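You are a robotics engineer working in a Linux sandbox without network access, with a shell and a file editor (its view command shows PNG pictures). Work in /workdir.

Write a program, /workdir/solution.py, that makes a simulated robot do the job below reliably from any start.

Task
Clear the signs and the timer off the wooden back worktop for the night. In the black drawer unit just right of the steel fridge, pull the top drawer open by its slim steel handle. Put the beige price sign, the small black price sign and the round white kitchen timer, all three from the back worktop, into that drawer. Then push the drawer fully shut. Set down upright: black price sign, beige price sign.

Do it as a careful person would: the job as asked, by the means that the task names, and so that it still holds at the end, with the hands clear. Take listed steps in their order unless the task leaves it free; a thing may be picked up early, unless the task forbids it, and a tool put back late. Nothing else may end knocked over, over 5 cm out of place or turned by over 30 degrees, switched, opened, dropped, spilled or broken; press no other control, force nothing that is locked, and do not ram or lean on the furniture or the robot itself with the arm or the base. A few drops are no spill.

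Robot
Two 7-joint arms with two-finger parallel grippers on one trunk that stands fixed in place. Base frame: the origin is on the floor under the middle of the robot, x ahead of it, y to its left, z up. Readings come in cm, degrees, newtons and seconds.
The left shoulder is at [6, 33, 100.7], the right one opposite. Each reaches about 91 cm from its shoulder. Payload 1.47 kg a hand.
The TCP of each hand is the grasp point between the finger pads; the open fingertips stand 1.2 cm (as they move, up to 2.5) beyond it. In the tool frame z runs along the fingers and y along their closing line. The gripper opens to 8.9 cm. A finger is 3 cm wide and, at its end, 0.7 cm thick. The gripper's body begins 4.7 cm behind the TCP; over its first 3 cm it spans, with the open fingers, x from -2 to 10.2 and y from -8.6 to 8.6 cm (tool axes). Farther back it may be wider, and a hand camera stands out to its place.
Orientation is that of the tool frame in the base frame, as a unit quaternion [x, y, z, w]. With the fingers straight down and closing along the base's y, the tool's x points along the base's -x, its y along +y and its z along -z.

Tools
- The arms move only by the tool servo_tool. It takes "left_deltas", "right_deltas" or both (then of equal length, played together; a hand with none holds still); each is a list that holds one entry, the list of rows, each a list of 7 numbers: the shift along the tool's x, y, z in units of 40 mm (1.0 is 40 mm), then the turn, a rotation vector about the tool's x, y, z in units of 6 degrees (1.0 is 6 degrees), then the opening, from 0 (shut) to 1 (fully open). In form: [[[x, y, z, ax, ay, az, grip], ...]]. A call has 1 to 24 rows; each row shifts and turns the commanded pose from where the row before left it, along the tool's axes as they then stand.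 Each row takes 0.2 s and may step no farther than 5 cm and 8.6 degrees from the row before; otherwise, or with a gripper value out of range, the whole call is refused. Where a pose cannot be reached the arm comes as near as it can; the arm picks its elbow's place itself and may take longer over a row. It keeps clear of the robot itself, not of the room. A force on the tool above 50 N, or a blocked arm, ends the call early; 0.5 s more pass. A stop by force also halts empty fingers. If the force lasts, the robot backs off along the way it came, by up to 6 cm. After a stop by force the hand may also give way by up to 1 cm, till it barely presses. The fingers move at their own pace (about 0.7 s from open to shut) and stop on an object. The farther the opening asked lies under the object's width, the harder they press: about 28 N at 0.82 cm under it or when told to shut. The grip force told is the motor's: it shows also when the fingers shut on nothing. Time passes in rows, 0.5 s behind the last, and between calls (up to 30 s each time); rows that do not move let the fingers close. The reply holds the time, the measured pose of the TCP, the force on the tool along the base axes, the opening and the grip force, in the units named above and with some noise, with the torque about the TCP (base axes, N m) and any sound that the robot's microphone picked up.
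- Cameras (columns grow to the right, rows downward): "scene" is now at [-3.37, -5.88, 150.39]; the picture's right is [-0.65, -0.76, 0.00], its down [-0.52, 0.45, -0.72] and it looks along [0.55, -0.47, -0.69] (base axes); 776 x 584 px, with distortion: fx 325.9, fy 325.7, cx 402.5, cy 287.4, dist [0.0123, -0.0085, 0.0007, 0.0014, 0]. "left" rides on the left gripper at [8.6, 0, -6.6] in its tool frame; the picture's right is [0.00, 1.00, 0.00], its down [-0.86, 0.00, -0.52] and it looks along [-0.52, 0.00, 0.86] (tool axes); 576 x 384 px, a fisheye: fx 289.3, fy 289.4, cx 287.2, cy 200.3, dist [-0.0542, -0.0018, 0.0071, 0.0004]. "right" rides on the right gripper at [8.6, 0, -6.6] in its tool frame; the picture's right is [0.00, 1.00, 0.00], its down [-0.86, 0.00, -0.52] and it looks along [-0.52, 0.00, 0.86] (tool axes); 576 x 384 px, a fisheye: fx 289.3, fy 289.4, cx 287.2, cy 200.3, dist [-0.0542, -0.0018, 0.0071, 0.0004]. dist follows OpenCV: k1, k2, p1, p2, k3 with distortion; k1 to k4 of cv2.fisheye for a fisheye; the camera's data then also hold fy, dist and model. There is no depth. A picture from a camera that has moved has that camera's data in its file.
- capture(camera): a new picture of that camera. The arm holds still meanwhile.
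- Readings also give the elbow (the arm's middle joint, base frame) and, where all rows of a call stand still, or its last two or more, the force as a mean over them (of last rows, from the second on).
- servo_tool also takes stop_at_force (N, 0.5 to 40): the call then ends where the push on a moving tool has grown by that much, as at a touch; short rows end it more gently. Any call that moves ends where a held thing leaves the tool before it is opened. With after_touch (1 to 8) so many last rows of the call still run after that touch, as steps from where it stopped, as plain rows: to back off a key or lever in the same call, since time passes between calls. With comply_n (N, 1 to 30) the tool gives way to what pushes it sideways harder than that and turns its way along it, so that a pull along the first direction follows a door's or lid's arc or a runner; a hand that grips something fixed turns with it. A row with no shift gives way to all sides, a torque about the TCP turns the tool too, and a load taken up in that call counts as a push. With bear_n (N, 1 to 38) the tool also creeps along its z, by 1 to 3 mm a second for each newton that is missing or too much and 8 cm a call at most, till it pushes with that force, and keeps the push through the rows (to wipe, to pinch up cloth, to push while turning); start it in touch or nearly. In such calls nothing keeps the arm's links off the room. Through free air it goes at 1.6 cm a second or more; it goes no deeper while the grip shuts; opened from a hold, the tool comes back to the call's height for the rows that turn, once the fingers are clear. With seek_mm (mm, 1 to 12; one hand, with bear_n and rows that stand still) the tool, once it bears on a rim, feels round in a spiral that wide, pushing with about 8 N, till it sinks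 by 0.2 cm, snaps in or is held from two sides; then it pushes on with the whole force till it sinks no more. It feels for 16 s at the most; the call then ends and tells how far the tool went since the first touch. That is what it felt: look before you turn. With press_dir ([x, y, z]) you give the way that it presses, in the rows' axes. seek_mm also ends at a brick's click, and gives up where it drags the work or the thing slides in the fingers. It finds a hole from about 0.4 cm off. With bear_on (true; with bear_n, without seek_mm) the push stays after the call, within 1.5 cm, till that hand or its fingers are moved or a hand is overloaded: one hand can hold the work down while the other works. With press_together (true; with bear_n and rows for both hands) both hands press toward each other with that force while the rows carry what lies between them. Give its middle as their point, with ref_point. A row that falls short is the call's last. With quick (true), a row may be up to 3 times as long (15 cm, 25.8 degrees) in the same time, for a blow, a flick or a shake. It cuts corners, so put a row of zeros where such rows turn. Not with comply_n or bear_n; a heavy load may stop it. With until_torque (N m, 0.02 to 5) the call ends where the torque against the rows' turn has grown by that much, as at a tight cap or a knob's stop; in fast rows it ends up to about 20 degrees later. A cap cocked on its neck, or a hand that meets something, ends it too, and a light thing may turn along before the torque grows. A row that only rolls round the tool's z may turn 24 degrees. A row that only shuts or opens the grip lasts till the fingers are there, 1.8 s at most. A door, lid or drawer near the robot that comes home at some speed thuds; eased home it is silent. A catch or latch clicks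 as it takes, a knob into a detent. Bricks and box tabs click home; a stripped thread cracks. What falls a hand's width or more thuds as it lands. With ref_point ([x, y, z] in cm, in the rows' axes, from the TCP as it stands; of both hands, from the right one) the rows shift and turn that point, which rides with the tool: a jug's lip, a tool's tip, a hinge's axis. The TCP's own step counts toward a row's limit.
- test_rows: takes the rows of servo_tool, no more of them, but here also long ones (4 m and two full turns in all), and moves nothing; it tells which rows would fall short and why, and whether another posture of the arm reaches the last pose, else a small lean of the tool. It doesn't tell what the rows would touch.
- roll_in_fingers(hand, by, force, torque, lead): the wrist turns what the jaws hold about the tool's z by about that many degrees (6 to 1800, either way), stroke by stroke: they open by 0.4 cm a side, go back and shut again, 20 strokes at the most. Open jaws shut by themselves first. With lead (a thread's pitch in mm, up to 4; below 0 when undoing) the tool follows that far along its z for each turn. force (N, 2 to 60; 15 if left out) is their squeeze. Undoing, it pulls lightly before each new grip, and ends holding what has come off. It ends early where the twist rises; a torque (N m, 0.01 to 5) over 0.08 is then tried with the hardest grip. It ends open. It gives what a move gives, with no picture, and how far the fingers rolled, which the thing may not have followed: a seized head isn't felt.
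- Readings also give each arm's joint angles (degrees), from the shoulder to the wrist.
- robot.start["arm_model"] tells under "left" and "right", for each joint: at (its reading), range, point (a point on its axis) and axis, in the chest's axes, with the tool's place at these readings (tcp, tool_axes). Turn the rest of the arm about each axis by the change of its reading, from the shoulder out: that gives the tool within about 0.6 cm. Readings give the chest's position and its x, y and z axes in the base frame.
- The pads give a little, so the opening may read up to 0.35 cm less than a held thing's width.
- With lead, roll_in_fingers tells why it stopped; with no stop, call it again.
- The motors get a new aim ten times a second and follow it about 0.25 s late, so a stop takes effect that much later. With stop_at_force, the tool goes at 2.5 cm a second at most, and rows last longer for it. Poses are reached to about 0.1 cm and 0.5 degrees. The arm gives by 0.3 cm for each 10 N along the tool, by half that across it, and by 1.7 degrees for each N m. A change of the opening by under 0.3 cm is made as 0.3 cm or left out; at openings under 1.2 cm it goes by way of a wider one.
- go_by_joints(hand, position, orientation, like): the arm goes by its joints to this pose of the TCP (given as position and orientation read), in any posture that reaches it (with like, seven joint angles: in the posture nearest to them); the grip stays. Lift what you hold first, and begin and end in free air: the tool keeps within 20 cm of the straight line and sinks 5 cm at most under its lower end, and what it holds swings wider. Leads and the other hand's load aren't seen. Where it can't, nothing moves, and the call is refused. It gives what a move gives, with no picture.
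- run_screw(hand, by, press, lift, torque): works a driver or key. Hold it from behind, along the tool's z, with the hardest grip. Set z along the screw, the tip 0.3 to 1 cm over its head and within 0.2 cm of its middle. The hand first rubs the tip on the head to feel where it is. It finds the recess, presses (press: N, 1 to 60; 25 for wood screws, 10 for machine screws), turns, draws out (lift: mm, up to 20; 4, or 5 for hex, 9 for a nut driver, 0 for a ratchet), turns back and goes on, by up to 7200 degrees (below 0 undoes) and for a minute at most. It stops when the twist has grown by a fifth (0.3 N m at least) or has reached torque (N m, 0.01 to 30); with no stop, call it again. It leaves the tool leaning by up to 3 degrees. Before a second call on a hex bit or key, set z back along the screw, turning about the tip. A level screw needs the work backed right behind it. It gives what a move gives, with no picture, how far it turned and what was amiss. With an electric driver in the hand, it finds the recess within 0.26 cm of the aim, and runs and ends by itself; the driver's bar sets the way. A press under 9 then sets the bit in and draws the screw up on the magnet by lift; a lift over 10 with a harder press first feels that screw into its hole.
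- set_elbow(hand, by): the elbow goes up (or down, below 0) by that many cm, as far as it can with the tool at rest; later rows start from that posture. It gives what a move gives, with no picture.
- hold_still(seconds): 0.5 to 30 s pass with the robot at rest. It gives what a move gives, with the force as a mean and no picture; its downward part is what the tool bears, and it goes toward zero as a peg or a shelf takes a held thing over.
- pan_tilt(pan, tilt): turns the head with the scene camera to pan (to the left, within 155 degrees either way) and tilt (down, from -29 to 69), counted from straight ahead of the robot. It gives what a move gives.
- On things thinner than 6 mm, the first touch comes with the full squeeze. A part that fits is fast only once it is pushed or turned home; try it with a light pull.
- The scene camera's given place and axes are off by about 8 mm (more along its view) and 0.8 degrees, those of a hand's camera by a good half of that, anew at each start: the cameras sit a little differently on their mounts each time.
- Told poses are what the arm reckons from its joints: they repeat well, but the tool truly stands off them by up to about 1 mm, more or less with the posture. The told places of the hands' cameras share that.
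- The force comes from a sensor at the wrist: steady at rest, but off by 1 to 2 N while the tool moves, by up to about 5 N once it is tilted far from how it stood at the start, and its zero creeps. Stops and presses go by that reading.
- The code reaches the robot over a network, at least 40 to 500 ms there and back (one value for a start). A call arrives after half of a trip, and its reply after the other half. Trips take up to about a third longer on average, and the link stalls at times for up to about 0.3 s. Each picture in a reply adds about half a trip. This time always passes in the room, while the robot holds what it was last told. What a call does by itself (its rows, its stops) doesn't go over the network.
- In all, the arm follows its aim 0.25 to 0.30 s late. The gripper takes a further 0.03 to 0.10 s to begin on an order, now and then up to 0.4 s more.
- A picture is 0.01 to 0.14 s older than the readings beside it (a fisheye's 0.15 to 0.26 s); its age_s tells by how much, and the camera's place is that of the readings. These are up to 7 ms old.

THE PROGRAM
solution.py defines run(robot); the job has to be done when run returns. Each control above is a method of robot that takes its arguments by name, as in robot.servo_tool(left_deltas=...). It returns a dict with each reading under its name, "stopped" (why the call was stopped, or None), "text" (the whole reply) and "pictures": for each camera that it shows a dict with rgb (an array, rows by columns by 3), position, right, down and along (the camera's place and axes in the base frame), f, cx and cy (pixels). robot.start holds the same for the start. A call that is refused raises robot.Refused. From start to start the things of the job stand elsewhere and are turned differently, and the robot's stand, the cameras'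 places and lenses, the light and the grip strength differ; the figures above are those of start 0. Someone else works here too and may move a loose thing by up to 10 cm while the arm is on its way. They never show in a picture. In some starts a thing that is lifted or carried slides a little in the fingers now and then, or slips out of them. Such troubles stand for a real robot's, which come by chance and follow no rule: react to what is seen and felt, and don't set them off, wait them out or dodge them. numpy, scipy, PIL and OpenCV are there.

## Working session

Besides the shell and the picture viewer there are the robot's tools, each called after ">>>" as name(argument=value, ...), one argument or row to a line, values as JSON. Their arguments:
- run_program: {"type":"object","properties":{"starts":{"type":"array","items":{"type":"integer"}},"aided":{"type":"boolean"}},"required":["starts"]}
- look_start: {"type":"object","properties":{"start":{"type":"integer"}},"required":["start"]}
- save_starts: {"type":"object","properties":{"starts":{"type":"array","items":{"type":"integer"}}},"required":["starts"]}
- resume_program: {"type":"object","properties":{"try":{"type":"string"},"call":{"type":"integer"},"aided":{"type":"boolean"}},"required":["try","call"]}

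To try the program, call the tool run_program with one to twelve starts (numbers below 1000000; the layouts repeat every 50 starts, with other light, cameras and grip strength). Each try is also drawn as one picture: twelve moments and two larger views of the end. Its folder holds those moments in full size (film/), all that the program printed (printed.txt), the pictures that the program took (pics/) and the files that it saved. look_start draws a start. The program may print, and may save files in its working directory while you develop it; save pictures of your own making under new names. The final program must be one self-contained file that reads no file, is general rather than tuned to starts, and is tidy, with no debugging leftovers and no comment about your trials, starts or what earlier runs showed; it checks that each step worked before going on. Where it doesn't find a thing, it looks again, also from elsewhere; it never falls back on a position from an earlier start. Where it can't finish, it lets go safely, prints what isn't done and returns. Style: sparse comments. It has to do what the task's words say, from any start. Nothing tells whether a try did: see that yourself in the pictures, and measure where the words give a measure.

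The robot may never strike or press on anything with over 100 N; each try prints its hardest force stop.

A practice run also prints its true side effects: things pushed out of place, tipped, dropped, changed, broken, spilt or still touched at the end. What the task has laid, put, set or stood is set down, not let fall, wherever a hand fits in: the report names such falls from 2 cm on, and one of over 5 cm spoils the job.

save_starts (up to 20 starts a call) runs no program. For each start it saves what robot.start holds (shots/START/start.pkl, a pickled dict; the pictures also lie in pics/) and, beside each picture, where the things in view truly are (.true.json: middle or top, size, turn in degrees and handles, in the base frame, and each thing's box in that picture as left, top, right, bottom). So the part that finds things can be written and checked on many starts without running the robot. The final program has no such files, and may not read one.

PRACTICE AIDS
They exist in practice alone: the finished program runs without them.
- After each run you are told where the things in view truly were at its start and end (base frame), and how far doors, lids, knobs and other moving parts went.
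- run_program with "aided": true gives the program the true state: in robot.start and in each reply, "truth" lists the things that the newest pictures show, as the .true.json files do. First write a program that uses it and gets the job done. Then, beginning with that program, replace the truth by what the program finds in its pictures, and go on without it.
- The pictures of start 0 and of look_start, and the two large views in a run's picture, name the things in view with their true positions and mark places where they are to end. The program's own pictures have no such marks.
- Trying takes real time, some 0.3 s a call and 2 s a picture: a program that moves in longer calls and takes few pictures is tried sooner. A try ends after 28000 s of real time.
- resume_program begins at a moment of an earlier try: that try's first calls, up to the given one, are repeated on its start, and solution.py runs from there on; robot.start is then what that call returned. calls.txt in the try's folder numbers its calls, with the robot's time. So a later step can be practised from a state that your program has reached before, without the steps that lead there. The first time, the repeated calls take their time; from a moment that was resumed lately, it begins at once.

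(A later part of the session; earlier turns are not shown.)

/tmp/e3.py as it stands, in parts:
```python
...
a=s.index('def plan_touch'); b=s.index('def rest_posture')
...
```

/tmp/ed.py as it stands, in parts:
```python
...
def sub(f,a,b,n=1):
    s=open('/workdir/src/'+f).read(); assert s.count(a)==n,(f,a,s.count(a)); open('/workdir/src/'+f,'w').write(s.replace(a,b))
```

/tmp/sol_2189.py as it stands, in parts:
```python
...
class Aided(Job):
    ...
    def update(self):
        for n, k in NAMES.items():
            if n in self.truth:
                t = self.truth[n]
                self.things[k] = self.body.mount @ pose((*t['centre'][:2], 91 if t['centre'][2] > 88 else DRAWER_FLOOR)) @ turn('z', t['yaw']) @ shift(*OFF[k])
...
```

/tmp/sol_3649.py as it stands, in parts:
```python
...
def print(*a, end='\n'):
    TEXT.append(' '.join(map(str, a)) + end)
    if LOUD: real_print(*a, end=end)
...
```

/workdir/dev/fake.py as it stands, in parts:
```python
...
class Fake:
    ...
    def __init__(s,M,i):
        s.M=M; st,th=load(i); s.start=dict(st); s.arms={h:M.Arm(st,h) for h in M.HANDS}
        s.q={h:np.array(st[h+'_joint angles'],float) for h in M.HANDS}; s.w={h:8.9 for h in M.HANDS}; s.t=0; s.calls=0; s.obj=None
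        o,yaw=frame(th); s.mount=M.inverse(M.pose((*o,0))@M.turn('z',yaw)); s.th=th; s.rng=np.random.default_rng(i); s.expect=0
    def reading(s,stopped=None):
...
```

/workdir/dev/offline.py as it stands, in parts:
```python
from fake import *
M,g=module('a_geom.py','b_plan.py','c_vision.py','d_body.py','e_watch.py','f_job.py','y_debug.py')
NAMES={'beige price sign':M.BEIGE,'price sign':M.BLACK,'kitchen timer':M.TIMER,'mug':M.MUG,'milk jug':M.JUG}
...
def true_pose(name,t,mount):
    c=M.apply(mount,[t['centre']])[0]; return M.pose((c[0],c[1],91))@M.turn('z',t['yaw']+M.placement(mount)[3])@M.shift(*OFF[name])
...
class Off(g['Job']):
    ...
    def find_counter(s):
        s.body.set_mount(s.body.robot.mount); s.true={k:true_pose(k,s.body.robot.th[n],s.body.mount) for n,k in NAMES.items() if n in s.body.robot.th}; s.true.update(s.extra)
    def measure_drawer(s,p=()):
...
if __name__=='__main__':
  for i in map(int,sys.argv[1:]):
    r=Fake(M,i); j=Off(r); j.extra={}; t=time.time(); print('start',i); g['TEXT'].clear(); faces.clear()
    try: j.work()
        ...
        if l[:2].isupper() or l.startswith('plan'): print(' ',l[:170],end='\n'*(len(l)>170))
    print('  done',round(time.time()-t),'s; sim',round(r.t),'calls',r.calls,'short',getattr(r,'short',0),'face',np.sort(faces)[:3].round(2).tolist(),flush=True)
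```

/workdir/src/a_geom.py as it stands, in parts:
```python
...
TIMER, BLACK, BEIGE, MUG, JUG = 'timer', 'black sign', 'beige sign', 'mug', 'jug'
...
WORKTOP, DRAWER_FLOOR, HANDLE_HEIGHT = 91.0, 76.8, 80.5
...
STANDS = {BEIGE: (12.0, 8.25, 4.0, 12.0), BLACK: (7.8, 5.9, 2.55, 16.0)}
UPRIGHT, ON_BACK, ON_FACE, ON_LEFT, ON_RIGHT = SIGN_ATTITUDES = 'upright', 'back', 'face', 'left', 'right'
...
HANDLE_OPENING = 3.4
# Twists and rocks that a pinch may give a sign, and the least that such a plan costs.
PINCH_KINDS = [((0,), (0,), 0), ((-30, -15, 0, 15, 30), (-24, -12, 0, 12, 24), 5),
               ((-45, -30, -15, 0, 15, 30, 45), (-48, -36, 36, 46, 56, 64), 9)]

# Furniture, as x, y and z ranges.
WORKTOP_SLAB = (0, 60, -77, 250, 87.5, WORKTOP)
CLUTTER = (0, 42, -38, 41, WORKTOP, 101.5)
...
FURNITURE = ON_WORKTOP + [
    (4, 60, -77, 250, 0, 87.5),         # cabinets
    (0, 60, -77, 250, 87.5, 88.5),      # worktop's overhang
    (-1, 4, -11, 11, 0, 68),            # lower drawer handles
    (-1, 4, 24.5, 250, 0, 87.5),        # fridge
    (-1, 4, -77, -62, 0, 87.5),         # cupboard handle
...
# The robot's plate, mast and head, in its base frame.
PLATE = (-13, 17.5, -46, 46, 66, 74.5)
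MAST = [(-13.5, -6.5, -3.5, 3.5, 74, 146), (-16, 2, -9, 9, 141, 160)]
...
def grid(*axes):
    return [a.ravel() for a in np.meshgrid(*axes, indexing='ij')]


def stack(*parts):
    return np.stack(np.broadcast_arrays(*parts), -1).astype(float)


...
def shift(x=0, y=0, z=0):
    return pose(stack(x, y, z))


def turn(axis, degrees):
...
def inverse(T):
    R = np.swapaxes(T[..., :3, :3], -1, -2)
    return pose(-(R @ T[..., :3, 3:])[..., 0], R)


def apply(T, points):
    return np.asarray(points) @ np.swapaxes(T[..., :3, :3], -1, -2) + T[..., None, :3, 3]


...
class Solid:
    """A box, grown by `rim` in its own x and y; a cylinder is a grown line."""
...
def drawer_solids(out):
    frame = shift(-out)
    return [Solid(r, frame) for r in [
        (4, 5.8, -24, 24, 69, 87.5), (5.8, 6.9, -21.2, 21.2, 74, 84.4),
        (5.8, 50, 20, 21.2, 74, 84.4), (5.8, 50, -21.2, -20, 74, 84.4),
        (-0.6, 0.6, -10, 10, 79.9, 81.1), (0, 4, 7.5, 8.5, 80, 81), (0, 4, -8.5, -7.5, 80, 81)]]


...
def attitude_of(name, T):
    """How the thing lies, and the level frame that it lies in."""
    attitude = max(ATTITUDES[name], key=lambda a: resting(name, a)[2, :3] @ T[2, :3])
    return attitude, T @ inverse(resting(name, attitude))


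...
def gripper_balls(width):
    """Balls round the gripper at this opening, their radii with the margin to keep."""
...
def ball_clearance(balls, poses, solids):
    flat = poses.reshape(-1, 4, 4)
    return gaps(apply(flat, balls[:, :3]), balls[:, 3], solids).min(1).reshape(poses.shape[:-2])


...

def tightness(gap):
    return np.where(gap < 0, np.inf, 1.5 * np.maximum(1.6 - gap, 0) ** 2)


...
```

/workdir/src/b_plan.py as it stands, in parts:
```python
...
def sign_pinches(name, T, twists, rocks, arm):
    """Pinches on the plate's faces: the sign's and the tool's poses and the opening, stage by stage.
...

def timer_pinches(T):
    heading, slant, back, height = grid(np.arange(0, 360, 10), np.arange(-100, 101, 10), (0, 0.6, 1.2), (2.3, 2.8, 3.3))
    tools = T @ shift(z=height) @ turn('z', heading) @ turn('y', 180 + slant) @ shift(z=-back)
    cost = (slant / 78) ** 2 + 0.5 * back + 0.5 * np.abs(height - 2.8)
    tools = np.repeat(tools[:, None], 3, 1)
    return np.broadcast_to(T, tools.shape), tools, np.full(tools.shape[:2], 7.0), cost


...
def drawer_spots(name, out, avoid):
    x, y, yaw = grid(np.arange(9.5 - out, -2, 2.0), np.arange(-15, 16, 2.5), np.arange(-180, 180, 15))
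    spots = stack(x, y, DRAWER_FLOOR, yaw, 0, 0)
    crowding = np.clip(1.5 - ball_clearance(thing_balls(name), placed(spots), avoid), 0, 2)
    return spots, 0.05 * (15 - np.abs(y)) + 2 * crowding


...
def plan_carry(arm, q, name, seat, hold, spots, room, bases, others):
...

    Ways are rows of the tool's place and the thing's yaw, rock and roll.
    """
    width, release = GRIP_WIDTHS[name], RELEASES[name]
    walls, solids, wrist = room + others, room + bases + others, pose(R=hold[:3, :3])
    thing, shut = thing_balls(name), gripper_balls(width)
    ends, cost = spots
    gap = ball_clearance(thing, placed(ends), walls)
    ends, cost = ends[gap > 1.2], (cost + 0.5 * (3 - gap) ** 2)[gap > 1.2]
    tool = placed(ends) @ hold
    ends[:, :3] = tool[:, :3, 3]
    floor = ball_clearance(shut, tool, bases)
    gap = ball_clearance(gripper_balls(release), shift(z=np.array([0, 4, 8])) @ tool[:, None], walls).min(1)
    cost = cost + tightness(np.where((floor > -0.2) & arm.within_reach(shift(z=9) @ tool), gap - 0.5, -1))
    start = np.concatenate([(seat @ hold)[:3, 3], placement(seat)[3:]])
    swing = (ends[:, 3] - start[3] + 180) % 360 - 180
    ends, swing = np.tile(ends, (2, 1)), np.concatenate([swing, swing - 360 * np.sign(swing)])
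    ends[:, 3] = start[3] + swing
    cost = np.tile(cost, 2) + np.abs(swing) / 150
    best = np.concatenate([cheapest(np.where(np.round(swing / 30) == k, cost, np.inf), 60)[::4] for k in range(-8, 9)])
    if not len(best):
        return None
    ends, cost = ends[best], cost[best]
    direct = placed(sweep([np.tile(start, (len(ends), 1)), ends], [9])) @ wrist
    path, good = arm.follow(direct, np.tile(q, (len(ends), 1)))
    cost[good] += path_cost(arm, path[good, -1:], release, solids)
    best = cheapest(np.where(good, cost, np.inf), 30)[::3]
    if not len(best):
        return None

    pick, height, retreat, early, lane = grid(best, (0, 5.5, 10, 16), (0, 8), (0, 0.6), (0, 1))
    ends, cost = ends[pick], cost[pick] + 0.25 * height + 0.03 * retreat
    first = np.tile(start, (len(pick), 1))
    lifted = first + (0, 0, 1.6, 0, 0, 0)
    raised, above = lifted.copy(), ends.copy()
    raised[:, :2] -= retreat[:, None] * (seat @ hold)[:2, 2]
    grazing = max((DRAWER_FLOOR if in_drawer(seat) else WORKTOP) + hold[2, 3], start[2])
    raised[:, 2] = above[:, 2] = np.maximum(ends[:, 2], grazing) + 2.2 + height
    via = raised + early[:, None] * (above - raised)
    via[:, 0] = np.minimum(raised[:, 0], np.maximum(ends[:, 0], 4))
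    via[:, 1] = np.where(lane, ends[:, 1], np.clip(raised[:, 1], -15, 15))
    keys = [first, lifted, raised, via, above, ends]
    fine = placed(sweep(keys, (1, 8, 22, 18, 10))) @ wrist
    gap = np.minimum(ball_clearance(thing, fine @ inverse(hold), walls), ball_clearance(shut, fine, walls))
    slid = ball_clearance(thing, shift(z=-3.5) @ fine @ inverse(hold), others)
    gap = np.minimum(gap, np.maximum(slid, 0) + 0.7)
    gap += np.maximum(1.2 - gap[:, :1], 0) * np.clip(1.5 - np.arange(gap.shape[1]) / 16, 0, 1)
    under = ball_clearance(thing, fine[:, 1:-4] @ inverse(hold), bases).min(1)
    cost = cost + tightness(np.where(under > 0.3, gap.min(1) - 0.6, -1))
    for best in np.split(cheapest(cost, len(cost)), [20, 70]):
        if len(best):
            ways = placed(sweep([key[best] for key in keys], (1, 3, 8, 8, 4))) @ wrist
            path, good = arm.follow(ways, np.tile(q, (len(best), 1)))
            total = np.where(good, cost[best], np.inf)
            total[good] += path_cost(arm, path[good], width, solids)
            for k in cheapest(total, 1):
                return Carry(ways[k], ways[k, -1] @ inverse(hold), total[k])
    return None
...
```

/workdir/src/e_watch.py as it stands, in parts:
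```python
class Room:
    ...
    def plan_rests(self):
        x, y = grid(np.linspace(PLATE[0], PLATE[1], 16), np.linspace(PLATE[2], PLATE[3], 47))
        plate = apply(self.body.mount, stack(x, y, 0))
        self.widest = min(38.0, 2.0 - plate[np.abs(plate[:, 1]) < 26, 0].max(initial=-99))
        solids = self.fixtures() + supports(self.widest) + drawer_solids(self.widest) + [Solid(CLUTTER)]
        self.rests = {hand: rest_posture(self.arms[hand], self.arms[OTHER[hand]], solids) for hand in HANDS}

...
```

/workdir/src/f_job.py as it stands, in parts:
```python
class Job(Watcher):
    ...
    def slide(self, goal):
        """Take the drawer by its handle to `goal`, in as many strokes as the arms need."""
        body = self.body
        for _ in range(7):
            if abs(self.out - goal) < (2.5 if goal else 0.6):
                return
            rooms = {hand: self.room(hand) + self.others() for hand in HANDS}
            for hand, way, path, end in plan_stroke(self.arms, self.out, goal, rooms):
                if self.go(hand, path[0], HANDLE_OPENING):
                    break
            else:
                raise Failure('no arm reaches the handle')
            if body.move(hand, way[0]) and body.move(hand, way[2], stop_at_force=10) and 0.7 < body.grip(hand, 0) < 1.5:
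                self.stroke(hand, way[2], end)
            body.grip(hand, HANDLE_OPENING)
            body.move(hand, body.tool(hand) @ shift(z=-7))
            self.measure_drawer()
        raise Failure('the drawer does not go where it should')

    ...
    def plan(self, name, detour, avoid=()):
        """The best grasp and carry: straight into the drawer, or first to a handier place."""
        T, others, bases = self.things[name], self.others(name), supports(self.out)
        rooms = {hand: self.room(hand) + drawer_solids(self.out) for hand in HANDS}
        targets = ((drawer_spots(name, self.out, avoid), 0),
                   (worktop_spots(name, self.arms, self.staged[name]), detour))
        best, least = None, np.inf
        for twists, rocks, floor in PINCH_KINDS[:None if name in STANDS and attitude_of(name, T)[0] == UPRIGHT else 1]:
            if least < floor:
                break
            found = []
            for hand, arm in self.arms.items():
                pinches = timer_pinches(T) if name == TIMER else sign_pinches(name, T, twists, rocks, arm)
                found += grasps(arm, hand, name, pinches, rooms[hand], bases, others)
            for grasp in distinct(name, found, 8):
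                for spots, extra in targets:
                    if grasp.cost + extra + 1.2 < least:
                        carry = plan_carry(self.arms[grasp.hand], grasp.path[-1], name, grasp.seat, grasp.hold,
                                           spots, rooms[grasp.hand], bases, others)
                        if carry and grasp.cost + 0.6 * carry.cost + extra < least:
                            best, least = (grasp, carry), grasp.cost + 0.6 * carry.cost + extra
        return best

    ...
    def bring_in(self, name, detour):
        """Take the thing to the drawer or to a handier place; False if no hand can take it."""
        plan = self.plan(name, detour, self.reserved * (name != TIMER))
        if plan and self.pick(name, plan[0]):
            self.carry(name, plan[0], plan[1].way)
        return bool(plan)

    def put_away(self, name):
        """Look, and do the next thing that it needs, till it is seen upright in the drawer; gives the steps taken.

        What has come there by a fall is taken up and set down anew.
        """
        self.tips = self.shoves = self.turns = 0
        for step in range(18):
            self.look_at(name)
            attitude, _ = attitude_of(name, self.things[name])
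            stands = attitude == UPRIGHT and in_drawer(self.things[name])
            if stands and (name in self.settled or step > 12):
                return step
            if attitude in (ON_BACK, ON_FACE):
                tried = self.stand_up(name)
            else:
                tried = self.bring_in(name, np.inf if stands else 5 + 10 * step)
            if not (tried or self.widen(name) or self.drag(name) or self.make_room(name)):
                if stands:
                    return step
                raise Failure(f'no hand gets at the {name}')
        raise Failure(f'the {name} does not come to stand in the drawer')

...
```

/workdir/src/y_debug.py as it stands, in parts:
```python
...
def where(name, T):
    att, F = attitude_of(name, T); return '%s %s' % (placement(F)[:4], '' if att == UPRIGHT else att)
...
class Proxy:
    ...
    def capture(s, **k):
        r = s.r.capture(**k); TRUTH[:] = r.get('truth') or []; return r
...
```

>>> run_program(
  starts=[37,35],
  aided=true,
)

```text
start 37: the program ran to its end; ended at 144 s after 90 calls; force stops 0; side effects: none; picture: runs/040_start37/film.png
truly, at the start (base frame, cm): top right back counter drawer middle [61.9, -42.1, 78.8], slid to 3.0 (shut 0.0, open 47.5); kitchen timer middle [35.7, -61.6, 92.7], turned -89.0 degrees; price sign middle [38.7, -43.4, 93.9], turned -59.0 degrees; beige price sign middle [45.5, -53.5, 95.0], turned -117.0 degrees; oven door middle [10.0, -67.9, 122.9], turned to 0.0 degrees (shut 0.0, open 88.0); dial middle [35.7, -61.6, 95.8], turned to 0.0 degrees (shut 0.0, open 355.0); mug middle [63.0, -31.8, 95.7], turned -115.0 degrees
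truly, at the end (base frame, cm): top right back counter drawer middle [47.9, -28.0, 78.8], slid to 22.88 (shut 0.0, open 47.5); kitchen timer middle [35.7, -61.6, 92.7], turned -89.0 degrees; top right back counter drawer inside top [52.5, -32.7, 76.8], turned -135.0 degrees; price sign middle [38.7, -43.4, 93.9], turned -59.0 degrees; beige price sign middle [45.5, -53.5, 95.0], turned -117.0 degrees; mug middle [63.0, -31.8, 95.7], turned -115.0 degrees
truly, parts that move: top right back counter drawer slides from 0 (shut) to 475 (open) mm: 30 at the start, 30 to 228.9 on the way, 228.8 at the end; oven door turns from 0 (shut) to 88 (open) degrees: 0 at the start, 0 to 0 on the way, 0 at the end; dial turns from 0 (shut) to 355 (open) degrees: 0 at the start, 0 to 0 on the way, 0 at the end; right espresso machine steam knob turns from 0 (shut) to 90 (open) degrees: 0 at the start, 0 to 0 on the way, 0 at the end; right espresso machine brew knob turns from 0 (shut) to 60 (open) degrees: 0 at the start, 0 to 0 on the way, 0 at the end; second right back counter drawer slides from 0 (shut) to 475 (open) mm: 0 at the start, 0 to 0 on the way, 0 at the end; third right back counter drawer slides from 0 (shut) to 475 (open) mm: 0 at the start, 0 to 0 on the way, 0 at the end
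widest 17.540213722547513 [-51.9 -14.    0.   44.9   0.    0. ]
end 23.399999999999995 right
1 16.46 [6.3 1.6 0. ]
2 17.2 [6.6 1.6 0. ]
3 17.59 [ 6.4  0.6 -0.2]
4 18.0 [ 6.4  0.3 -0.1]
5 18.43 [ 6.6  0.3 -0.1]
6 18.73 [ 6.8 -0.9 -0.1]
7 19.21 [ 6.1 -1.5 -0.2]
8 19.6 [ 6.9 -2.2 -0.1]
9 20.0 [ 6.9 -1.8  0. ]
10 20.38 [ 6.6 -3.8  0. ]
11 20.76 [ 6.6 -3.3  0. ]
12 21.17 [ 6.8 -1.7 -0.1]
13 21.72 [ 6.4 -4.7 -0.1]
14 21.95 [ 6.8 -6.   0. ]
15 22.41 [ 6.8 -6.5  0. ]
16 22.77 [ 6.7 -7.2  0.1]
17 22.82 [12.7 -5.4 -0.1]
18 22.84 [26.6 -3.7  0. ]
22.799999999999994
Not done: putting away the beige sign, putting away the black sign, putting away the timer.

start 35: the program ran to its end; ended at 175 s after 103 calls; force stops 0; side effects: none; picture: runs/040_start35/film.png
truly, at the start (base frame, cm): top right back counter drawer middle [66.8, 30.1, 78.8], slid to 3.0 (shut 0.0, open 47.5); kitchen timer middle [88.4, 9.9, 92.7], turned -71.0 degrees; price sign middle [61.2, 29.8, 93.9], turned 52.0 degrees; beige price sign middle [78.0, -0.2, 95.0], turned 160.0 degrees; mug middle [46.9, 40.8, 95.7], turned -25.0 degrees; milk jug middle [36.9, 47.9, 96.0], turned -45.0 degrees
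truly, at the end (base frame, cm): top right back counter drawer middle [47.9, 11.1, 78.8], slid to 29.85 (shut 0.0, open 47.5); kitchen timer middle [88.4, 9.9, 92.7], turned -71.0 degrees; top right back counter drawer inside top [52.5, 15.8, 76.8], turned -45.0 degrees; price sign middle [61.2, 29.8, 93.9], turned 52.0 degrees; beige price sign middle [78.0, -0.2, 95.0], turned 160.0 degrees
truly, parts that move: top right back counter drawer slides from 0 (shut) to 475 (open) mm: 30 at the start, 30 to 298.8 on the way, 298.5 at the end; oven door turns from 0 (shut) to 88 (open) degrees: 0 at the start, 0 to 0 on the way, 0 at the end; dial turns from 0 (shut) to 355 (open) degrees: 0 at the start, 0 to 0 on the way, 0 at the end; right espresso machine brew knob turns from 0 (shut) to 60 (open) degrees: 0 at the start, 0 to 0 on the way, 0 at the end; left espresso machine brew knob turns from 0 (shut) to 60 (open) degrees: 0 at the start, 0 to 0 on the way, 0 at the end; right espresso machine steam knob turns from 0 (shut) to 90 (open) degrees: 0 at the start, 0 to 0 on the way, 0 at the end; second right back counter drawer slides from 0 (shut) to 475 (open) mm: 0 at the start, 0 to 0 on the way, 0 at the end; third right back counter drawer slides from 0 (shut) to 475 (open) mm: 0 at the start, 0 to 0 on the way, 0 at the end
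widest 25.135452690071936 [-46.8  25.8   0.  -45.2   0.    0. ]
end 30.799999999999994 left
1 23.81 [5.2 1.1 0.2]
2 24.58 [ 6.   1.  -0.4]
3 24.94 [6.4 2.4 0.4]
4 25.41 [6.4 2.5 0.5]
5 25.82 [6.2 0.6 0.1]
6 26.2 [6.3 0.8 0.1]
7 26.59 [6.2 0.3 0.3]
8 27.0 [6.6 0.5 3. ]
9 27.36 [ 6.4 -0.   2.7]
10 27.8 [6.7 1.7 2.4]
11 28.21 [6.2 2.4 2.3]
12 28.66 [5.8 1.4 1.9]
13 28.98 [6.6 3.2 3.6]
14 29.46 [6.9 3.5 3.6]
15 29.68 [8.  3.2 3.4]
16 29.68 [15.5  5.2  5.4]
17 29.68 [27.1  5.8  7.8]
29.799999999999994
Not done: putting away the beige sign, putting away the black sign, putting away the timer.
```

```bash
cd /workdir; python3 - <<'E'
L=[l.split() for l in open('runs/038_start37/calls.txt')]
s='';last=None
for n,t,_,k in L:
    t=float(t)
    if 4800<t<6400:
        c={'go_by_joints':'j','capture':'C','servo_tool':'s'}[k]
        if last is None or t-last>100: s+='\n%5s %6.0f '%(n,t); last=t
        s+=c
print(s)
E
ls runs/038_start3*/; ls runs | grep 039
```

```text
 1656   4801 sjjjsCjjjjjCsjjsCsssssssjjjjCjjjjsC
 1691   4917 sjjsCsssssssjjsCjjCjjjsjsCsssssjjsCjjjjC
 1731   5028 sjjjjsCsssssssssjjjjCjjjjjsCsjjsCsss
 1767   5131 sssssjjsCjjjjCjjjsjjsCsssssssss
 1798   5232 sjjjCjjjjjsCsjjsCssssssssjjjsCjjjjC
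 1833   5354 jjjsjjsCsssssssssssjjsCjjCjjCjjjjCjCjjCjjjCjjjC
 1880   5454 jjjjjjjjjCjCjCjjjCjCjCjjjjjjjCjjjjjCjCjjjjCjCjjjjCjCjjCjjCj
 1939   5556 jCjjjCjjjCjjCjjjjCjCjCjjjjjjjjCjjjjjCjCjjjjCjjjCjCjjjjCjjjjjC
 2000   5660 jjjjjsCsssssssssjjjsCjjjjCjjjsCsssssssjjjCjjjjsCjsC
 2051   5763 sssssssjjjCjjjjsCjjsCsssssssjjjCjjjjsCjjsCssss
 2097   5866 sssjjjCjjjjjsCjsCsssssssssjjjjCjjjjsCjjsCss
 2140   5968 ssssssjjjsCjjjCjjjjsCsssssssssjjsCjCjsCss
 2181   6068 sssssjsCjjjjCjjsCssssssssjjjjCjjjjjsCjjjsCsss
 2226   6173 ssssjjjCjjjjsCjjsCsssssssjjsCjjCjjjsCssssssssj
 2272   6274 jjCjjjjsCjjsCsssssssssjjjsCjjjCjjjjsCsssss
 2314   6375 ssssssjjjCjj
runs/038_start30/:
calls.txt
film.png
printed.txt
solution.py

runs/038_start31/:
calls.txt
film.png
printed.txt
solution.py

runs/038_start32/:
calls.txt
film.png
printed.txt
solution.py

runs/038_start33/:
calls.txt
film.png
printed.txt
solution.py

runs/038_start34/:
calls.txt
film.png
printed.txt
solution.py

runs/038_start35/:
calls.txt
film.png
printed.txt
solution.py

runs/038_start36/:
calls.txt
film.png
printed.txt
solution.py

runs/038_start37/:
calls.txt
film.png
printed.txt
solution.py

runs/038_start38/:
calls.txt
film.png
printed.txt
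solution.py

runs/038_start39/:
calls.txt
film.png
printed.txt
solution.py
```

```bash
cd /workdir; cat > solution.py <<'E'
def run(robot):
    s = robot.start
    print({k: v for k, v in s.items() if k.startswith(('left_', 'right_', 'time', 'stopped'))})
    for c in ('scene', 'left', 'right'):
        r = robot.capture(camera=c)
        print(c, [(t['name'], t.get('centre'), t.get('yaw')) for t in r.get('truth') or [] if any(w in t['name'] for w in ('mug', 'jug', 'sign', 'timer'))])
E
sed -n 1836,1856p runs/038_start37/calls.txt; cat src/x_resume.py; cat /tmp/ed.py
```

```text
1836 5359.4 s servo_tool
1837 5361.4 s go_by_joints
1838 5363.9 s go_by_joints
1839 5366.4 s servo_tool
1840 5366.5 s capture
1841 5370.1 s servo_tool
1842 5373.0 s servo_tool
1843 5374.5 s servo_tool
1844 5377.3 s servo_tool
1845 5381.8 s servo_tool
1846 5386.3 s servo_tool
1847 5390.8 s servo_tool
1848 5392.1 s servo_tool
1849 5395.8 s servo_tool
1850 5397.9 s servo_tool
1851 5399.2 s servo_tool
1852 5400.7 s go_by_joints
1853 5402.6 s go_by_joints
1854 5403.8 s servo_tool
1855 5403.9 s capture
1856 5408.0 s go_by_joints

RES = ('033_start121', 23, TIMER, (-5.1, -10.1, 18), 1.6)
def _run(robot):
    L = pickle.load(open('/workdir/runs/%s/log.pkl' % RES[0], 'rb')); e = L[RES[1]]; name = RES[2]
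    first = pickle.load(open('/workdir/shots/%d/start.pkl' % (int(RES[0].split('start')[1]) % 50), 'rb'))
    class R2(Proxy): pass
    r = R2(robot); r.start = dict(robot.start, **{k: first[k] for k in ('arm_model', 'chest position', 'chest axes') if k not in robot.start})
    job = Job(r); body = job.body; body.set_mount(e['mount']); job.plan_rests(); job.things = dict(e['things']); job.out = e['out']; job.unsure = False
    for h in HANDS: body.opening[h] = 0 if body.width(h) < 0.5 else body.width(h)
    job.things[name] = level(RES[3], DRAWER_FLOOR)
    job.stowed = {BEIGE, BLACK} - {name}; job.settled = set(job.stowed)
    job.put_away(name)
    job.slide(0)
import re
def sub(f,a,b,n=1):
    s=open('/workdir/src/'+f).read(); assert s.count(a)==n,(f,a,s.count(a)); open('/workdir/src/'+f,'w').write(s.replace(a,b))
```

>>> resume_program(
  try="038_start37",
  call=1845,
  aided=true,
)

```text
start 37: the program ran to its end; ended at 5382 s after 3 calls; force stops 0; side effects: price sign is still touched; picture: runs/041_start37/film.png
truly, at the start (base frame, cm): top right back counter drawer middle [61.9, -42.1, 78.8], slid to 3.0 (shut 0.0, open 47.5); kitchen timer middle [35.7, -61.6, 92.7], turned -89.0 degrees; price sign middle [38.7, -43.4, 93.9], turned -59.0 degrees; beige price sign middle [45.5, -53.5, 95.0], turned -117.0 degrees; oven door middle [10.0, -67.9, 122.9], turned to 0.0 degrees (shut 0.0, open 88.0); dial middle [35.7, -61.6, 95.8], turned to 0.0 degrees (shut 0.0, open 355.0); mug middle [63.0, -31.8, 95.7], turned -115.0 degrees
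truly, at the end (base frame, cm): top right back counter drawer middle [51.7, -31.9, 78.8], slid to 17.46 (shut 0.0, open 47.5); kitchen timer middle [30.8, -49.3, 92.7], turned -90.0 degrees; price sign middle [44.2, -47.2, 103.1], turned 78.0 degrees; beige price sign middle [59.7, -20.9, 95.0], turned 29.0 degrees; dial middle [30.8, -49.3, 95.8], turned to 0.3 degrees (shut 0.0, open 355.0); mug middle [63.0, -31.8, 95.7], turned -115.0 degrees; bag of sugar middle [70.0, -67.2, 97.9], turned -135.0 degrees; milk jug middle [70.1, -21.8, 96.0], turned -135.0 degrees; oven door middle [10.0, -67.9, 122.9], turned to 0.0 degrees (shut 0.0, open 88.0); dish cloth middle [84.9, -49.7, 91.1], its own corners [[85.1, -32.2, 91.3], [67.9, -48.8, 91.1], [84.5, -66.3, 91.1], [101.7, -49.8, 91.1]], 100% lying open
truly, parts that move: top right back counter drawer slides from 0 (shut) to 475 (open) mm: 30 at the start, 30 to 174.6 on the way, 174.6 at the end; oven door turns from 0 (shut) to 88 (open) degrees: 0 at the start, 0 to 0 on the way, 0 at the end; dial turns from 0 (shut) to 355 (open) degrees: 0 at the start, 0 to 0.4 on the way, 0.3 at the end; second right back counter drawer slides from 0 (shut) to 475 (open) mm: 0 at the start, 0 to 0 on the way, 0 at the end; third right back counter drawer slides from 0 (shut) to 475 (open) mm: 0 at the start, 0 to 0 on the way, 0 at the end
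{'stopped': None, 'time_s': 5381.8, 'left_position': [43.33, 32.98, 161.18], 'left_orientation': [0.675, -0.001, 0.737, -0.001], 'left_wrist_force': [0.2, -0.3, -1.0], 'left_torque': [0.04, -0.24, 0.07], 'left_grip_width': 8.88, 'left_gripper_force': 0.1, 'left_joint angles': [0.3, -35.0, -0.1, 95.1, -0.4, 24.8, 0.1], 'left_elbow': [-6.49, 33.1, 127.7], 'right_position': [44.98, -49.53, 107.48], 'right_orientation': [0.713, 0.618, -0.298, 0.145], 'right_wrist_force': [-0.4, 0.5, 0.2], 'right_torque': [-0.01, -0.07, 0.05], 'right_grip_width': 0.28, 'right_gripper_force': 24.5, 'right_joint angles': [14.8, -5.1, -16.8, 110.1, -37.2, 91.0, -78.8], 'right_elbow': [8.7, -33.9, 130.31]}
scene [('kitchen timer', [30.8, -49.3, 92.7], -90.0), ('price sign', [44.2, -47.1, 103.1], 78.0), ('beige price sign', [59.7, -20.9, 95.0], 29.0), ('mug', [63.0, -31.8, 95.7], -115.0), ('milk jug', [70.1, -21.8, 96.0], -135.0)]
left [('kitchen timer', [30.8, -49.3, 92.7], -90.0), ('price sign', [44.2, -47.1, 103.1], 78.0), ('beige price sign', [59.7, -20.9, 95.0], 29.0), ('mug', [63.0, -31.8, 95.7], -115.0), ('milk jug', [70.1, -21.8, 96.0], -135.0)]
right [('kitchen timer', [30.8, -49.3, 92.7], -90.0), ('price sign', [44.2, -47.2, 103.1], 78.0), ('beige price sign', [59.7, -20.9, 95.0], 29.0), ('mug', [63.0, -31.8, 95.7], -115.0), ('milk jug', [70.1, -21.8, 96.0], -135.0)]
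```

```bash
cd /workdir; ls runs/041_start37 runs/041_start37/pics | head -30; ls runs/041_start37/pics | wc -l; python3 - <<'E'
import numpy as np
c=s=np.sqrt(.5)
for n,(x,y) in dict(black=(44.2,-47.2),beige=(59.7,-20.9),mug=(63,-31.8),jug=(70.1,-21.8),timer=(30.8,-49.3),endblack=(75.1,-15.1)).items(): print(n,round(-52+c*x-s*y,1),round(-14.1+s*x+c*y,1))
E
```

```text
runs/041_start37:
calls.txt
film
film.png
pics
printed.txt
solution.py

runs/041_start37/pics:
1924_scene.json
1924_scene.png
1925_left.json
1925_left.png
1926_right.json
1926_right.png
6
black 12.6 -16.2
beige 5.0 13.3
mug 15.0 8.0
jug 13.0 20.1
timer 4.6 -27.2
endblack 11.8 28.3
```

View /workdir/runs/041_start37/film.png

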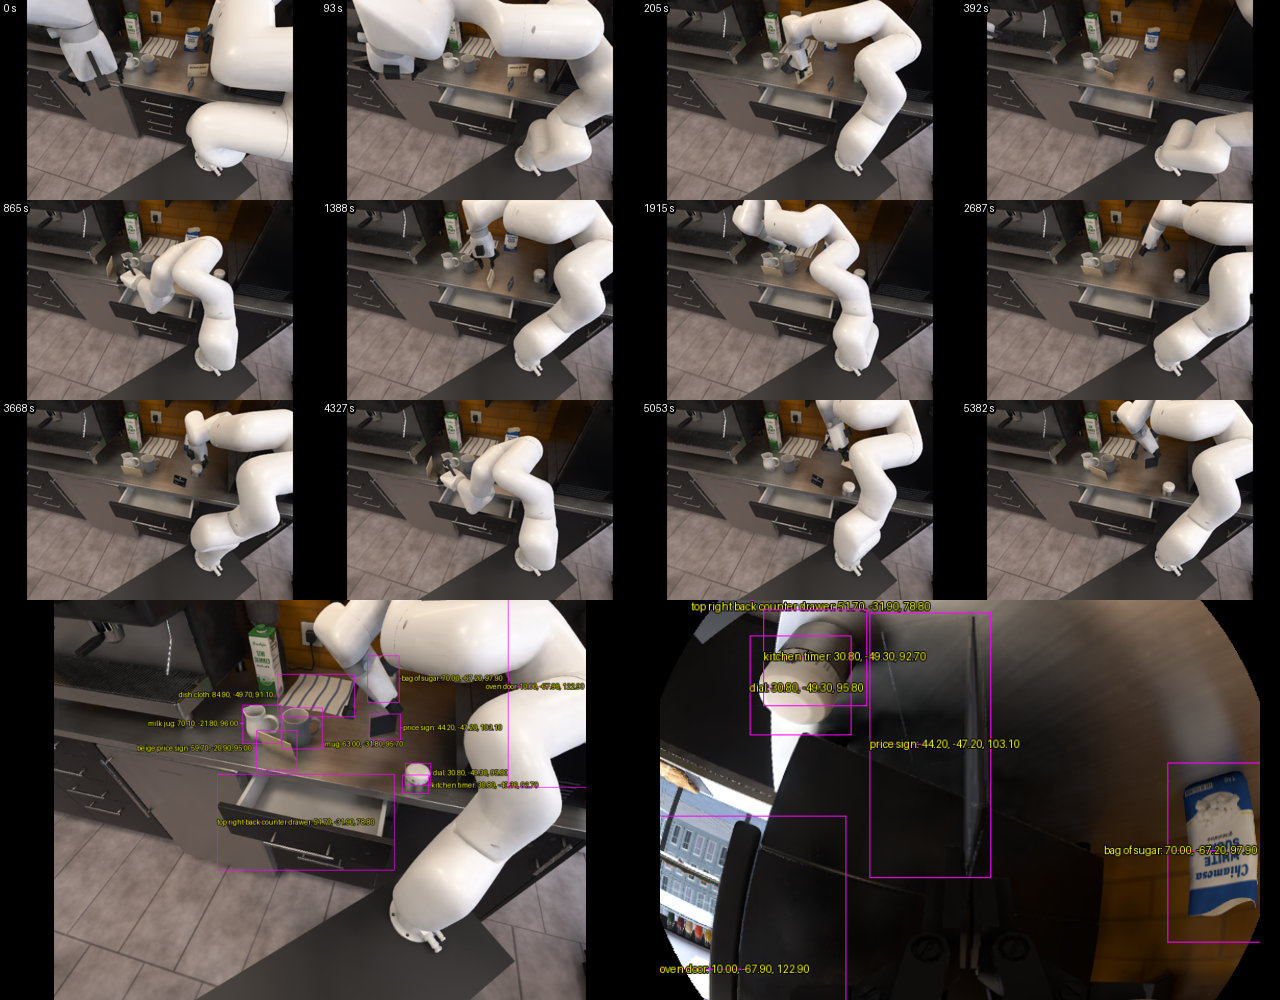

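```bash
cd /tmp; python3 - <<'E'
from ed import sub
sub('a_geom.py',"PLATE = (-13, 17.5, -46, 46, 66, 74.5)","PLATE = (-13, 16.5, -46, 46, 66, 74.5)")
sub('e_watch.py',"""        x, y = grid(np.linspace(PLATE[0], PLATE[1], 16), np.linspace(PLATE[2], PLATE[3], 47))
        plate = apply(self.body.mount, stack(x, y, 0))
        self.widest = min(38.0, 2.0 - plate[np.abs(plate[:, 1]) < 26, 0].max(initial=-99))
""","""        \"\"\"How far the drawer may come out short of the robot's plate, and where the arms rest.\"\"\"
        x, y = grid(np.linspace(*PLATE[:2], 100), np.linspace(*PLATE[2:4], 400))
        plate = apply(self.body.mount, stack(x, y, 0))
        self.widest = min(38.0, 3.0 - plate[np.abs(plate[:, 1]) < 24.2, 0].max(initial=-99))
""")
sub('b_plan.py',"""    pick, height, retreat, early, lane = grid(best, (0, 5.5, 10, 16), (0, 8), (0, 0.6), (0, 1))""","""    pick, height, retreat, early, lane = grid(best, (0, 5.5, 9.5, 13, 17), (0, 8), (0, 0.6), (0, 1))""")
sub('b_plan.py',"""    slid = ball_clearance(thing, shift(z=-3.5) @ fine @ inverse(hold), others)
    gap = np.minimum(gap, np.maximum(slid, 0) + 0.7)
    gap += np.maximum(1.2 - gap[:, :1], 0) * np.clip(1.5 - np.arange(gap.shape[1]) / 16, 0, 1)
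    under = ball_clearance(thing, fine[:, 1:-4] @ inverse(hold), bases).min(1)
    cost = cost + tightness(np.where(under > 0.3, gap.min(1) - 0.6, -1))
""","""    slid = ball_clearance(thing, shift(z=-3.7) @ fine @ inverse(hold), others)
    cramped_start = np.maximum(1.2 - gap[:, :1], 0) * np.clip(1.5 - np.arange(gap.shape[1]) / 16, 0, 1)
    gap, slid = (gap + cramped_start).min(1), (slid + cramped_start).min(1)
    under = ball_clearance(thing, fine[:, 1:-4] @ inverse(hold), bases).min(1)
    cost = cost + tightness(np.where(under > 0.3, gap - 0.6, -1)) + 8 * np.clip(1 - slid, 0, 1.5)
""")
sub('f_job.py',"""            if abs(self.out - goal) < (2.5 if goal else 0.6):""","""            if abs(self.out - goal) < max(0.6, (goal - 16) / 5):""")
sub('f_job.py',"""                tried = self.bring_in(name, np.inf if stands else 5 + 10 * step)""","""                tried = self.bring_in(name, np.inf if stands or len(self.staged[name]) > 5 else 5 + 10 * step)""")
E
cd /workdir; export OMP_NUM_THREADS=1 OPENBLAS_NUM_THREADS=1; (python3 dev/offline.py 37 28 > /tmp/o1.txt 2>&1 & python3 dev/offline.py 35 39 > /tmp/o2.txt 2>&1; wait); cat /tmp/o1.txt /tmp/o2.txt
```

```text
start 37
  no truth jug
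Left for now: no hand gets at the timer.
  NO PLAN timer inf
  plan beige sign right 1.22 4.60 pitch 73.00 [0. 0.] 5.73 [ -8.1 -10.   76.8 -60. ] cpu 3
  plan black sign right 1.43 4.60 pitch 74.00 [0. 0.] 4.69 [-10.1  12.5  76.8 -60. ] cpu 3
  plan timer right 2.33 8.90 pitch 60.00 [0. 0.] 1.16 [  4.5 -15.   91.  -45. ] cpu 1
  plan timer right 1.31 8.90 pitch 90.00 [0. 0.] 0.46 [  4.5   1.   91.  -30. ] cpu 2
  plan timer right 1.31 8.90 pitch 90.00 [0. 0.] 0.70 [ 18. -11.  91. -30.] cpu 2
  plan timer right 1.49 8.90 pitch 80.00 [0. 0.] 0.94 [  4.5  17.   91.  -30. ] cpu 1
  plan timer right 1.89 8.90 pitch 70.00 [0. 0.] 2.61 [18. 25. 91.  0.] cpu 5
  plan timer right 1.75 8.90 pitch 70.00 [0. 0.] 2.30 [ 4.5 33.  91.  -0. ] cpu 2
  NO PLAN timer inf
  SHOVE 4 [  2.5 -29.5] timer left 1.32 [ 4.5 33.  91.  -0. ] 
  NO PLAN timer inf
  SHOVE 4 [  2.5 -29.5] timer left 1.32 [ 4.5 33.  91.  -0. ] 
  NO PLAN timer inf
  SHOVE 4 [  2.5 -29.5] timer left 1.32 [ 4.5 33.  91.  -0. ] 
  NO PLAN timer inf
  ROOM timer False
  done 38 s; sim 563 calls 297 short 0 face [0.48, 0.5, 0.51]
start 28
  no truth jug
  plan timer right 1.30 8.90 pitch 90.00 [0. 0.] 2.22 [-11.1  -0.   76.8  45. ] cpu 2
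  plan beige sign right 1.77 4.60 pitch 62.00 [0. 0.] 5.82 [ -5.1  -5.   76.8 105. ] cpu 25
  plan black sign right 1.76 4.60 pitch 74.00 [0. 0.] 4.42 [ -7.1  12.5  76.8 135. ] cpu 13
  plan timer right 1.44 8.90 pitch 80.00 [0. 0.] 3.16 [-15.1   7.5  76.8 -15. ] cpu 2
  done 53 s; sim 291 calls 155 short 0 face [0.34, 0.42, 0.49]
start 35
  plan timer left 3.28 8.90 pitch 50.00 [0. 0.] 2.11 [  -9.1  -12.5   76.8 -120. ] cpu 4
  plan beige sign left 1.34 4.60 pitch 62.00 [0. 0.] 1.56 [  -9.1   12.5   76.8 -135. ] cpu 4
  plan black sign left 1.67 4.60 pitch 74.00 [0. 0.] 2.59 [ -17.1    2.5   76.8 -120. ] cpu 5
  plan timer left 3.28 8.90 pitch 50.00 [0. 0.] 1.88 [  -9.1  -12.5   76.8 -120. ] cpu 2
  done 30 s; sim 375 calls 198 short 0 face [0.33, 0.42, 0.42]
start 39
  no truth jug
  plan timer right 1.31 8.90 pitch 90.00 [0. 0.] 2.13 [-9.1 12.5 76.8 -0. ] cpu 2
  plan beige sign right 0.66 4.60 pitch 78.00 [0. 0.] 1.75 [-11.1 -10.   76.8 -60. ] cpu 2
  plan black sign right 2.58 4.60 pitch 50.00 [0. 0.] 5.73 [-11.1   2.5  76.8  30. ] cpu 16
  plan timer right 1.31 8.90 pitch 90.00 [0. 0.] 2.17 [-9.1 12.5 76.8 -0. ] cpu 1
  done 33 s; sim 314 calls 167 short 0 face [0.45, 0.51, 0.51]
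```

```bash
cd /workdir; cat > /tmp/fit.py <<'E'
import sys; sys.path[:0]=['/workdir/dev']
from offline import *
globals().update({k:v for k,v in g.items() if k not in('run','__name__','__builtins__')})
for out in (16.8,19,21.8,24):
  walls=[Solid(r) for r in FURNITURE]+drawer_solids(out)+[Solid(WORKTOP_SLAB)]
  for rel in (8.4,7.4):
    hd,sl,back,h,x=grid(np.arange(0,181,5),np.arange(-40,41,10),(0,0.6,1.2),(2.3,2.8,3.3),np.arange(10.5-out,-3.5,0.5))
    T=shift(x,0,DRAWER_FLOOR+h)@turn('z',hd)@turn('y',180+sl)@shift(z=-back)
    gap=ball_clearance(gripper_balls(rel),shift(z=np.array([0,2,4,6,8]))@T[:,None],walls).min(1)
    o=np.argsort(-gap)[:3]
    print(out,rel,[(round(gap[i],2),hd[i],sl[i],back[i],h[i],round(x[i],1)) for i in o],(gap>0.5).sum(),(gap>0.1).sum())
E
python3 /tmp/fit.py | sed 's/np.float64//g; s/np.int64//g'
```

```text
16.8 8.4 [((0.28), (0), (-10), (0.6), (3.3), (-5.8)), ((0.17), (0), (-10), (1.2), (3.3), (-5.8)), ((0.17), (0), (-10), (1.2), (2.8), (-5.8))] 0 3
16.8 7.4 [((0.28), (0), (-10), (0.6), (3.3), (-5.8)), ((0.17), (0), (-10), (1.2), (3.3), (-5.8)), ((0.17), (0), (-10), (1.2), (2.8), (-5.8))] 0 3
19 8.4 [((0.28), (0), (-10), (0.6), (3.3), (-8.0)), ((0.17), (0), (-10), (1.2), (3.3), (-8.0)), ((0.17), (0), (-10), (1.2), (2.8), (-8.0))] 0 4
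19 7.4 [((0.28), (0), (-10), (0.6), (3.3), (-8.0)), ((0.17), (0), (-10), (1.2), (3.3), (-8.0)), ((0.17), (0), (-10), (1.2), (2.8), (-8.0))] 0 4
21.8 8.4 [((0.76), (45), (10), (1.2), (3.3), (-8.3)), ((0.76), (45), (10), (1.2), (2.8), (-8.3)), ((0.7), (40), (10), (1.2), (3.3), (-8.8))] 19 238
21.8 7.4 [((0.9), (130), (30), (1.2), (3.3), (-5.8)), ((0.8), (45), (10), (1.2), (2.8), (-8.3)), ((0.8), (45), (10), (1.2), (3.3), (-8.3))] 42 352
24 8.4 [((1.86), (45), (10), (1.2), (3.3), (-9.5)), ((1.63), (40), (20), (0.0), (3.3), (-10.5)), ((1.6), (35), (20), (0.6), (3.3), (-11.0))] 1558 3777
24 7.4 [((1.86), (45), (10), (1.2), (3.3), (-9.5)), ((1.72), (130), (30), (1.2), (3.3), (-7.0)), ((1.71), (50), (10), (1.2), (3.3), (-9.5))] 2433 5591
```

```bash
cd /tmp; python3 - <<'E'
from ed import sub
sub('a_geom.py',"""def tightness(gap):
    return np.where(gap < 0, np.inf, 1.5 * np.maximum(1.6 - gap, 0) ** 2)
""","""def tightness(gap, slack=0.0):
    \"\"\"The cost of passing with this gap; it may be up to `slack` too small, at a high price.\"\"\"
    return np.where(gap < -slack, np.inf, 1.5 * np.maximum(1.6 - gap, 0) ** 2 + 10 * np.maximum(-gap, 0))
""")
sub('a_geom.py',"""# Twists and rocks that a pinch may give a sign, and the least that such a plan costs.
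PINCH_KINDS = [((0,), (0,), 0), ((-30, -15, 0, 15, 30), (-24, -12, 0, 12, 24), 5),
               ((-45, -30, -15, 0, 15, 30, 45), (-48, -36, 36, 46, 56, 64), 9)]
""","""# Twists and rocks that a pinch may give a sign, and the least that such a plan costs.
SIGN_PINCHES = [((0,), (0,), 0), ((-30, -15, 0, 15, 30), (-24, -12, 0, 12, 24), 5),
                ((-45, -30, -15, 0, 15, 30, 45), (-48, -36, 36, 46, 56, 64), 9)]
# The same for the timer: how far the hand stays back from its axis, and how high it aims.
TIMER_PINCHES = [((0, 0.6, 1.2), (2.3, 2.8, 3.3), 0), ((1.2,), (3.3,), 5), ((0.7,), (3.3,), 9)]
""")
sub('b_plan.py',"""def timer_pinches(T):
    heading, slant, back, height = grid(np.arange(0, 360, 10), np.arange(-100, 101, 10), (0, 0.6, 1.2), (2.3, 2.8, 3.3))""",
"""def timer_pinches(T, backs, heights):
    heading, slant, back, height = grid(np.arange(0, 360, 10), np.arange(-100, 101, 10), backs, heights)""")
sub('b_plan.py',"""grid(np.arange(9.5 - out, -2, 2.0), np.arange(-15, 16, 2.5), np.arange(-180, 180, 15))""","""grid(np.linspace(9.5 - out, -3, 10), np.arange(-15, 16, 2.5), np.arange(-180, 180, 15))""")
sub('b_plan.py',"""    ends, cost = ends[gap > 1.2], (cost + 0.5 * (3 - gap) ** 2)[gap > 1.2]""","""    ends, cost = ends[gap > 0.8], (cost + 0.5 * (3 - gap) ** 2 + 10 * np.maximum(1.2 - gap, 0))[gap > 0.8]""")
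sub('b_plan.py',"""gap - 0.5, -1))""","""gap - 0.5, -1), 0.4)""")
sub('b_plan.py',"""gap - 0.6, -1)) +""","""gap - 0.6, -1), 0.5) +""")
sub('f_job.py',"""        for twists, rocks, floor in PINCH_KINDS[:None if name in STANDS and attitude_of(name, T)[0] == UPRIGHT else 1]:
            if least < floor:
                break
            found = []
            for hand, arm in self.arms.items():
                pinches = timer_pinches(T) if name == TIMER else sign_pinches(name, T, twists, rocks, arm)
""","""        kinds = TIMER_PINCHES if name == TIMER else SIGN_PINCHES
        for *kind, floor in kinds if attitude_of(name, T)[0] == UPRIGHT else kinds[:1]:
            if least < floor:
                break
            found = []
            for hand, arm in self.arms.items():
                pinches = timer_pinches(T, *kind) if name == TIMER else sign_pinches(name, T, *kind, arm)
""")
E
cd /workdir; python3 - <<'E'
s=open('dev/offline.py').read()
s=s.replace("s.true={k:true_pose(k,s.body.robot.th[n],s.body.mount)","s.true={k:true_pose(k,s.body.robot.th[n],s.body.robot.home)")
s=s.replace("""  for i in map(int,sys.argv[1:]):
    r=Fake(M,i); j=Off(r); j.extra={}; t=time.time(); print('start',i)""","""  for a in sys.argv[1:]:
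    i,dx,dy=(list(map(int,a.split(',')))+[0,0])[:3]
    r=Fake(M,i); r.mount=M.shift(dx,dy)@r.mount; j=Off(r); j.extra={}; t=time.time(); print('start',a)""")
s=s.replace("print('  done',","print('  done widest %.1f'%j.widest,")
open('dev/offline.py','w').write(s)
s=open('dev/fake.py').read()
s=s.replace("s.th=th;","s.home=s.mount; s.th=th;")
open('dev/fake.py','w').write(s)
E
export OMP_NUM_THREADS=1 OPENBLAS_NUM_THREADS=1; (python3 dev/offline.py 37 37,0,5 > /tmp/o1.txt 2>&1 & python3 dev/offline.py 37,5,0 28,0,10 > /tmp/o2.txt 2>&1; wait); cat /tmp/o1.txt /tmp/o2.txt
```

```text
Still running in the background as job /tmp/bash_jobs.1000/3962fd004b5e (pid 2600).
```

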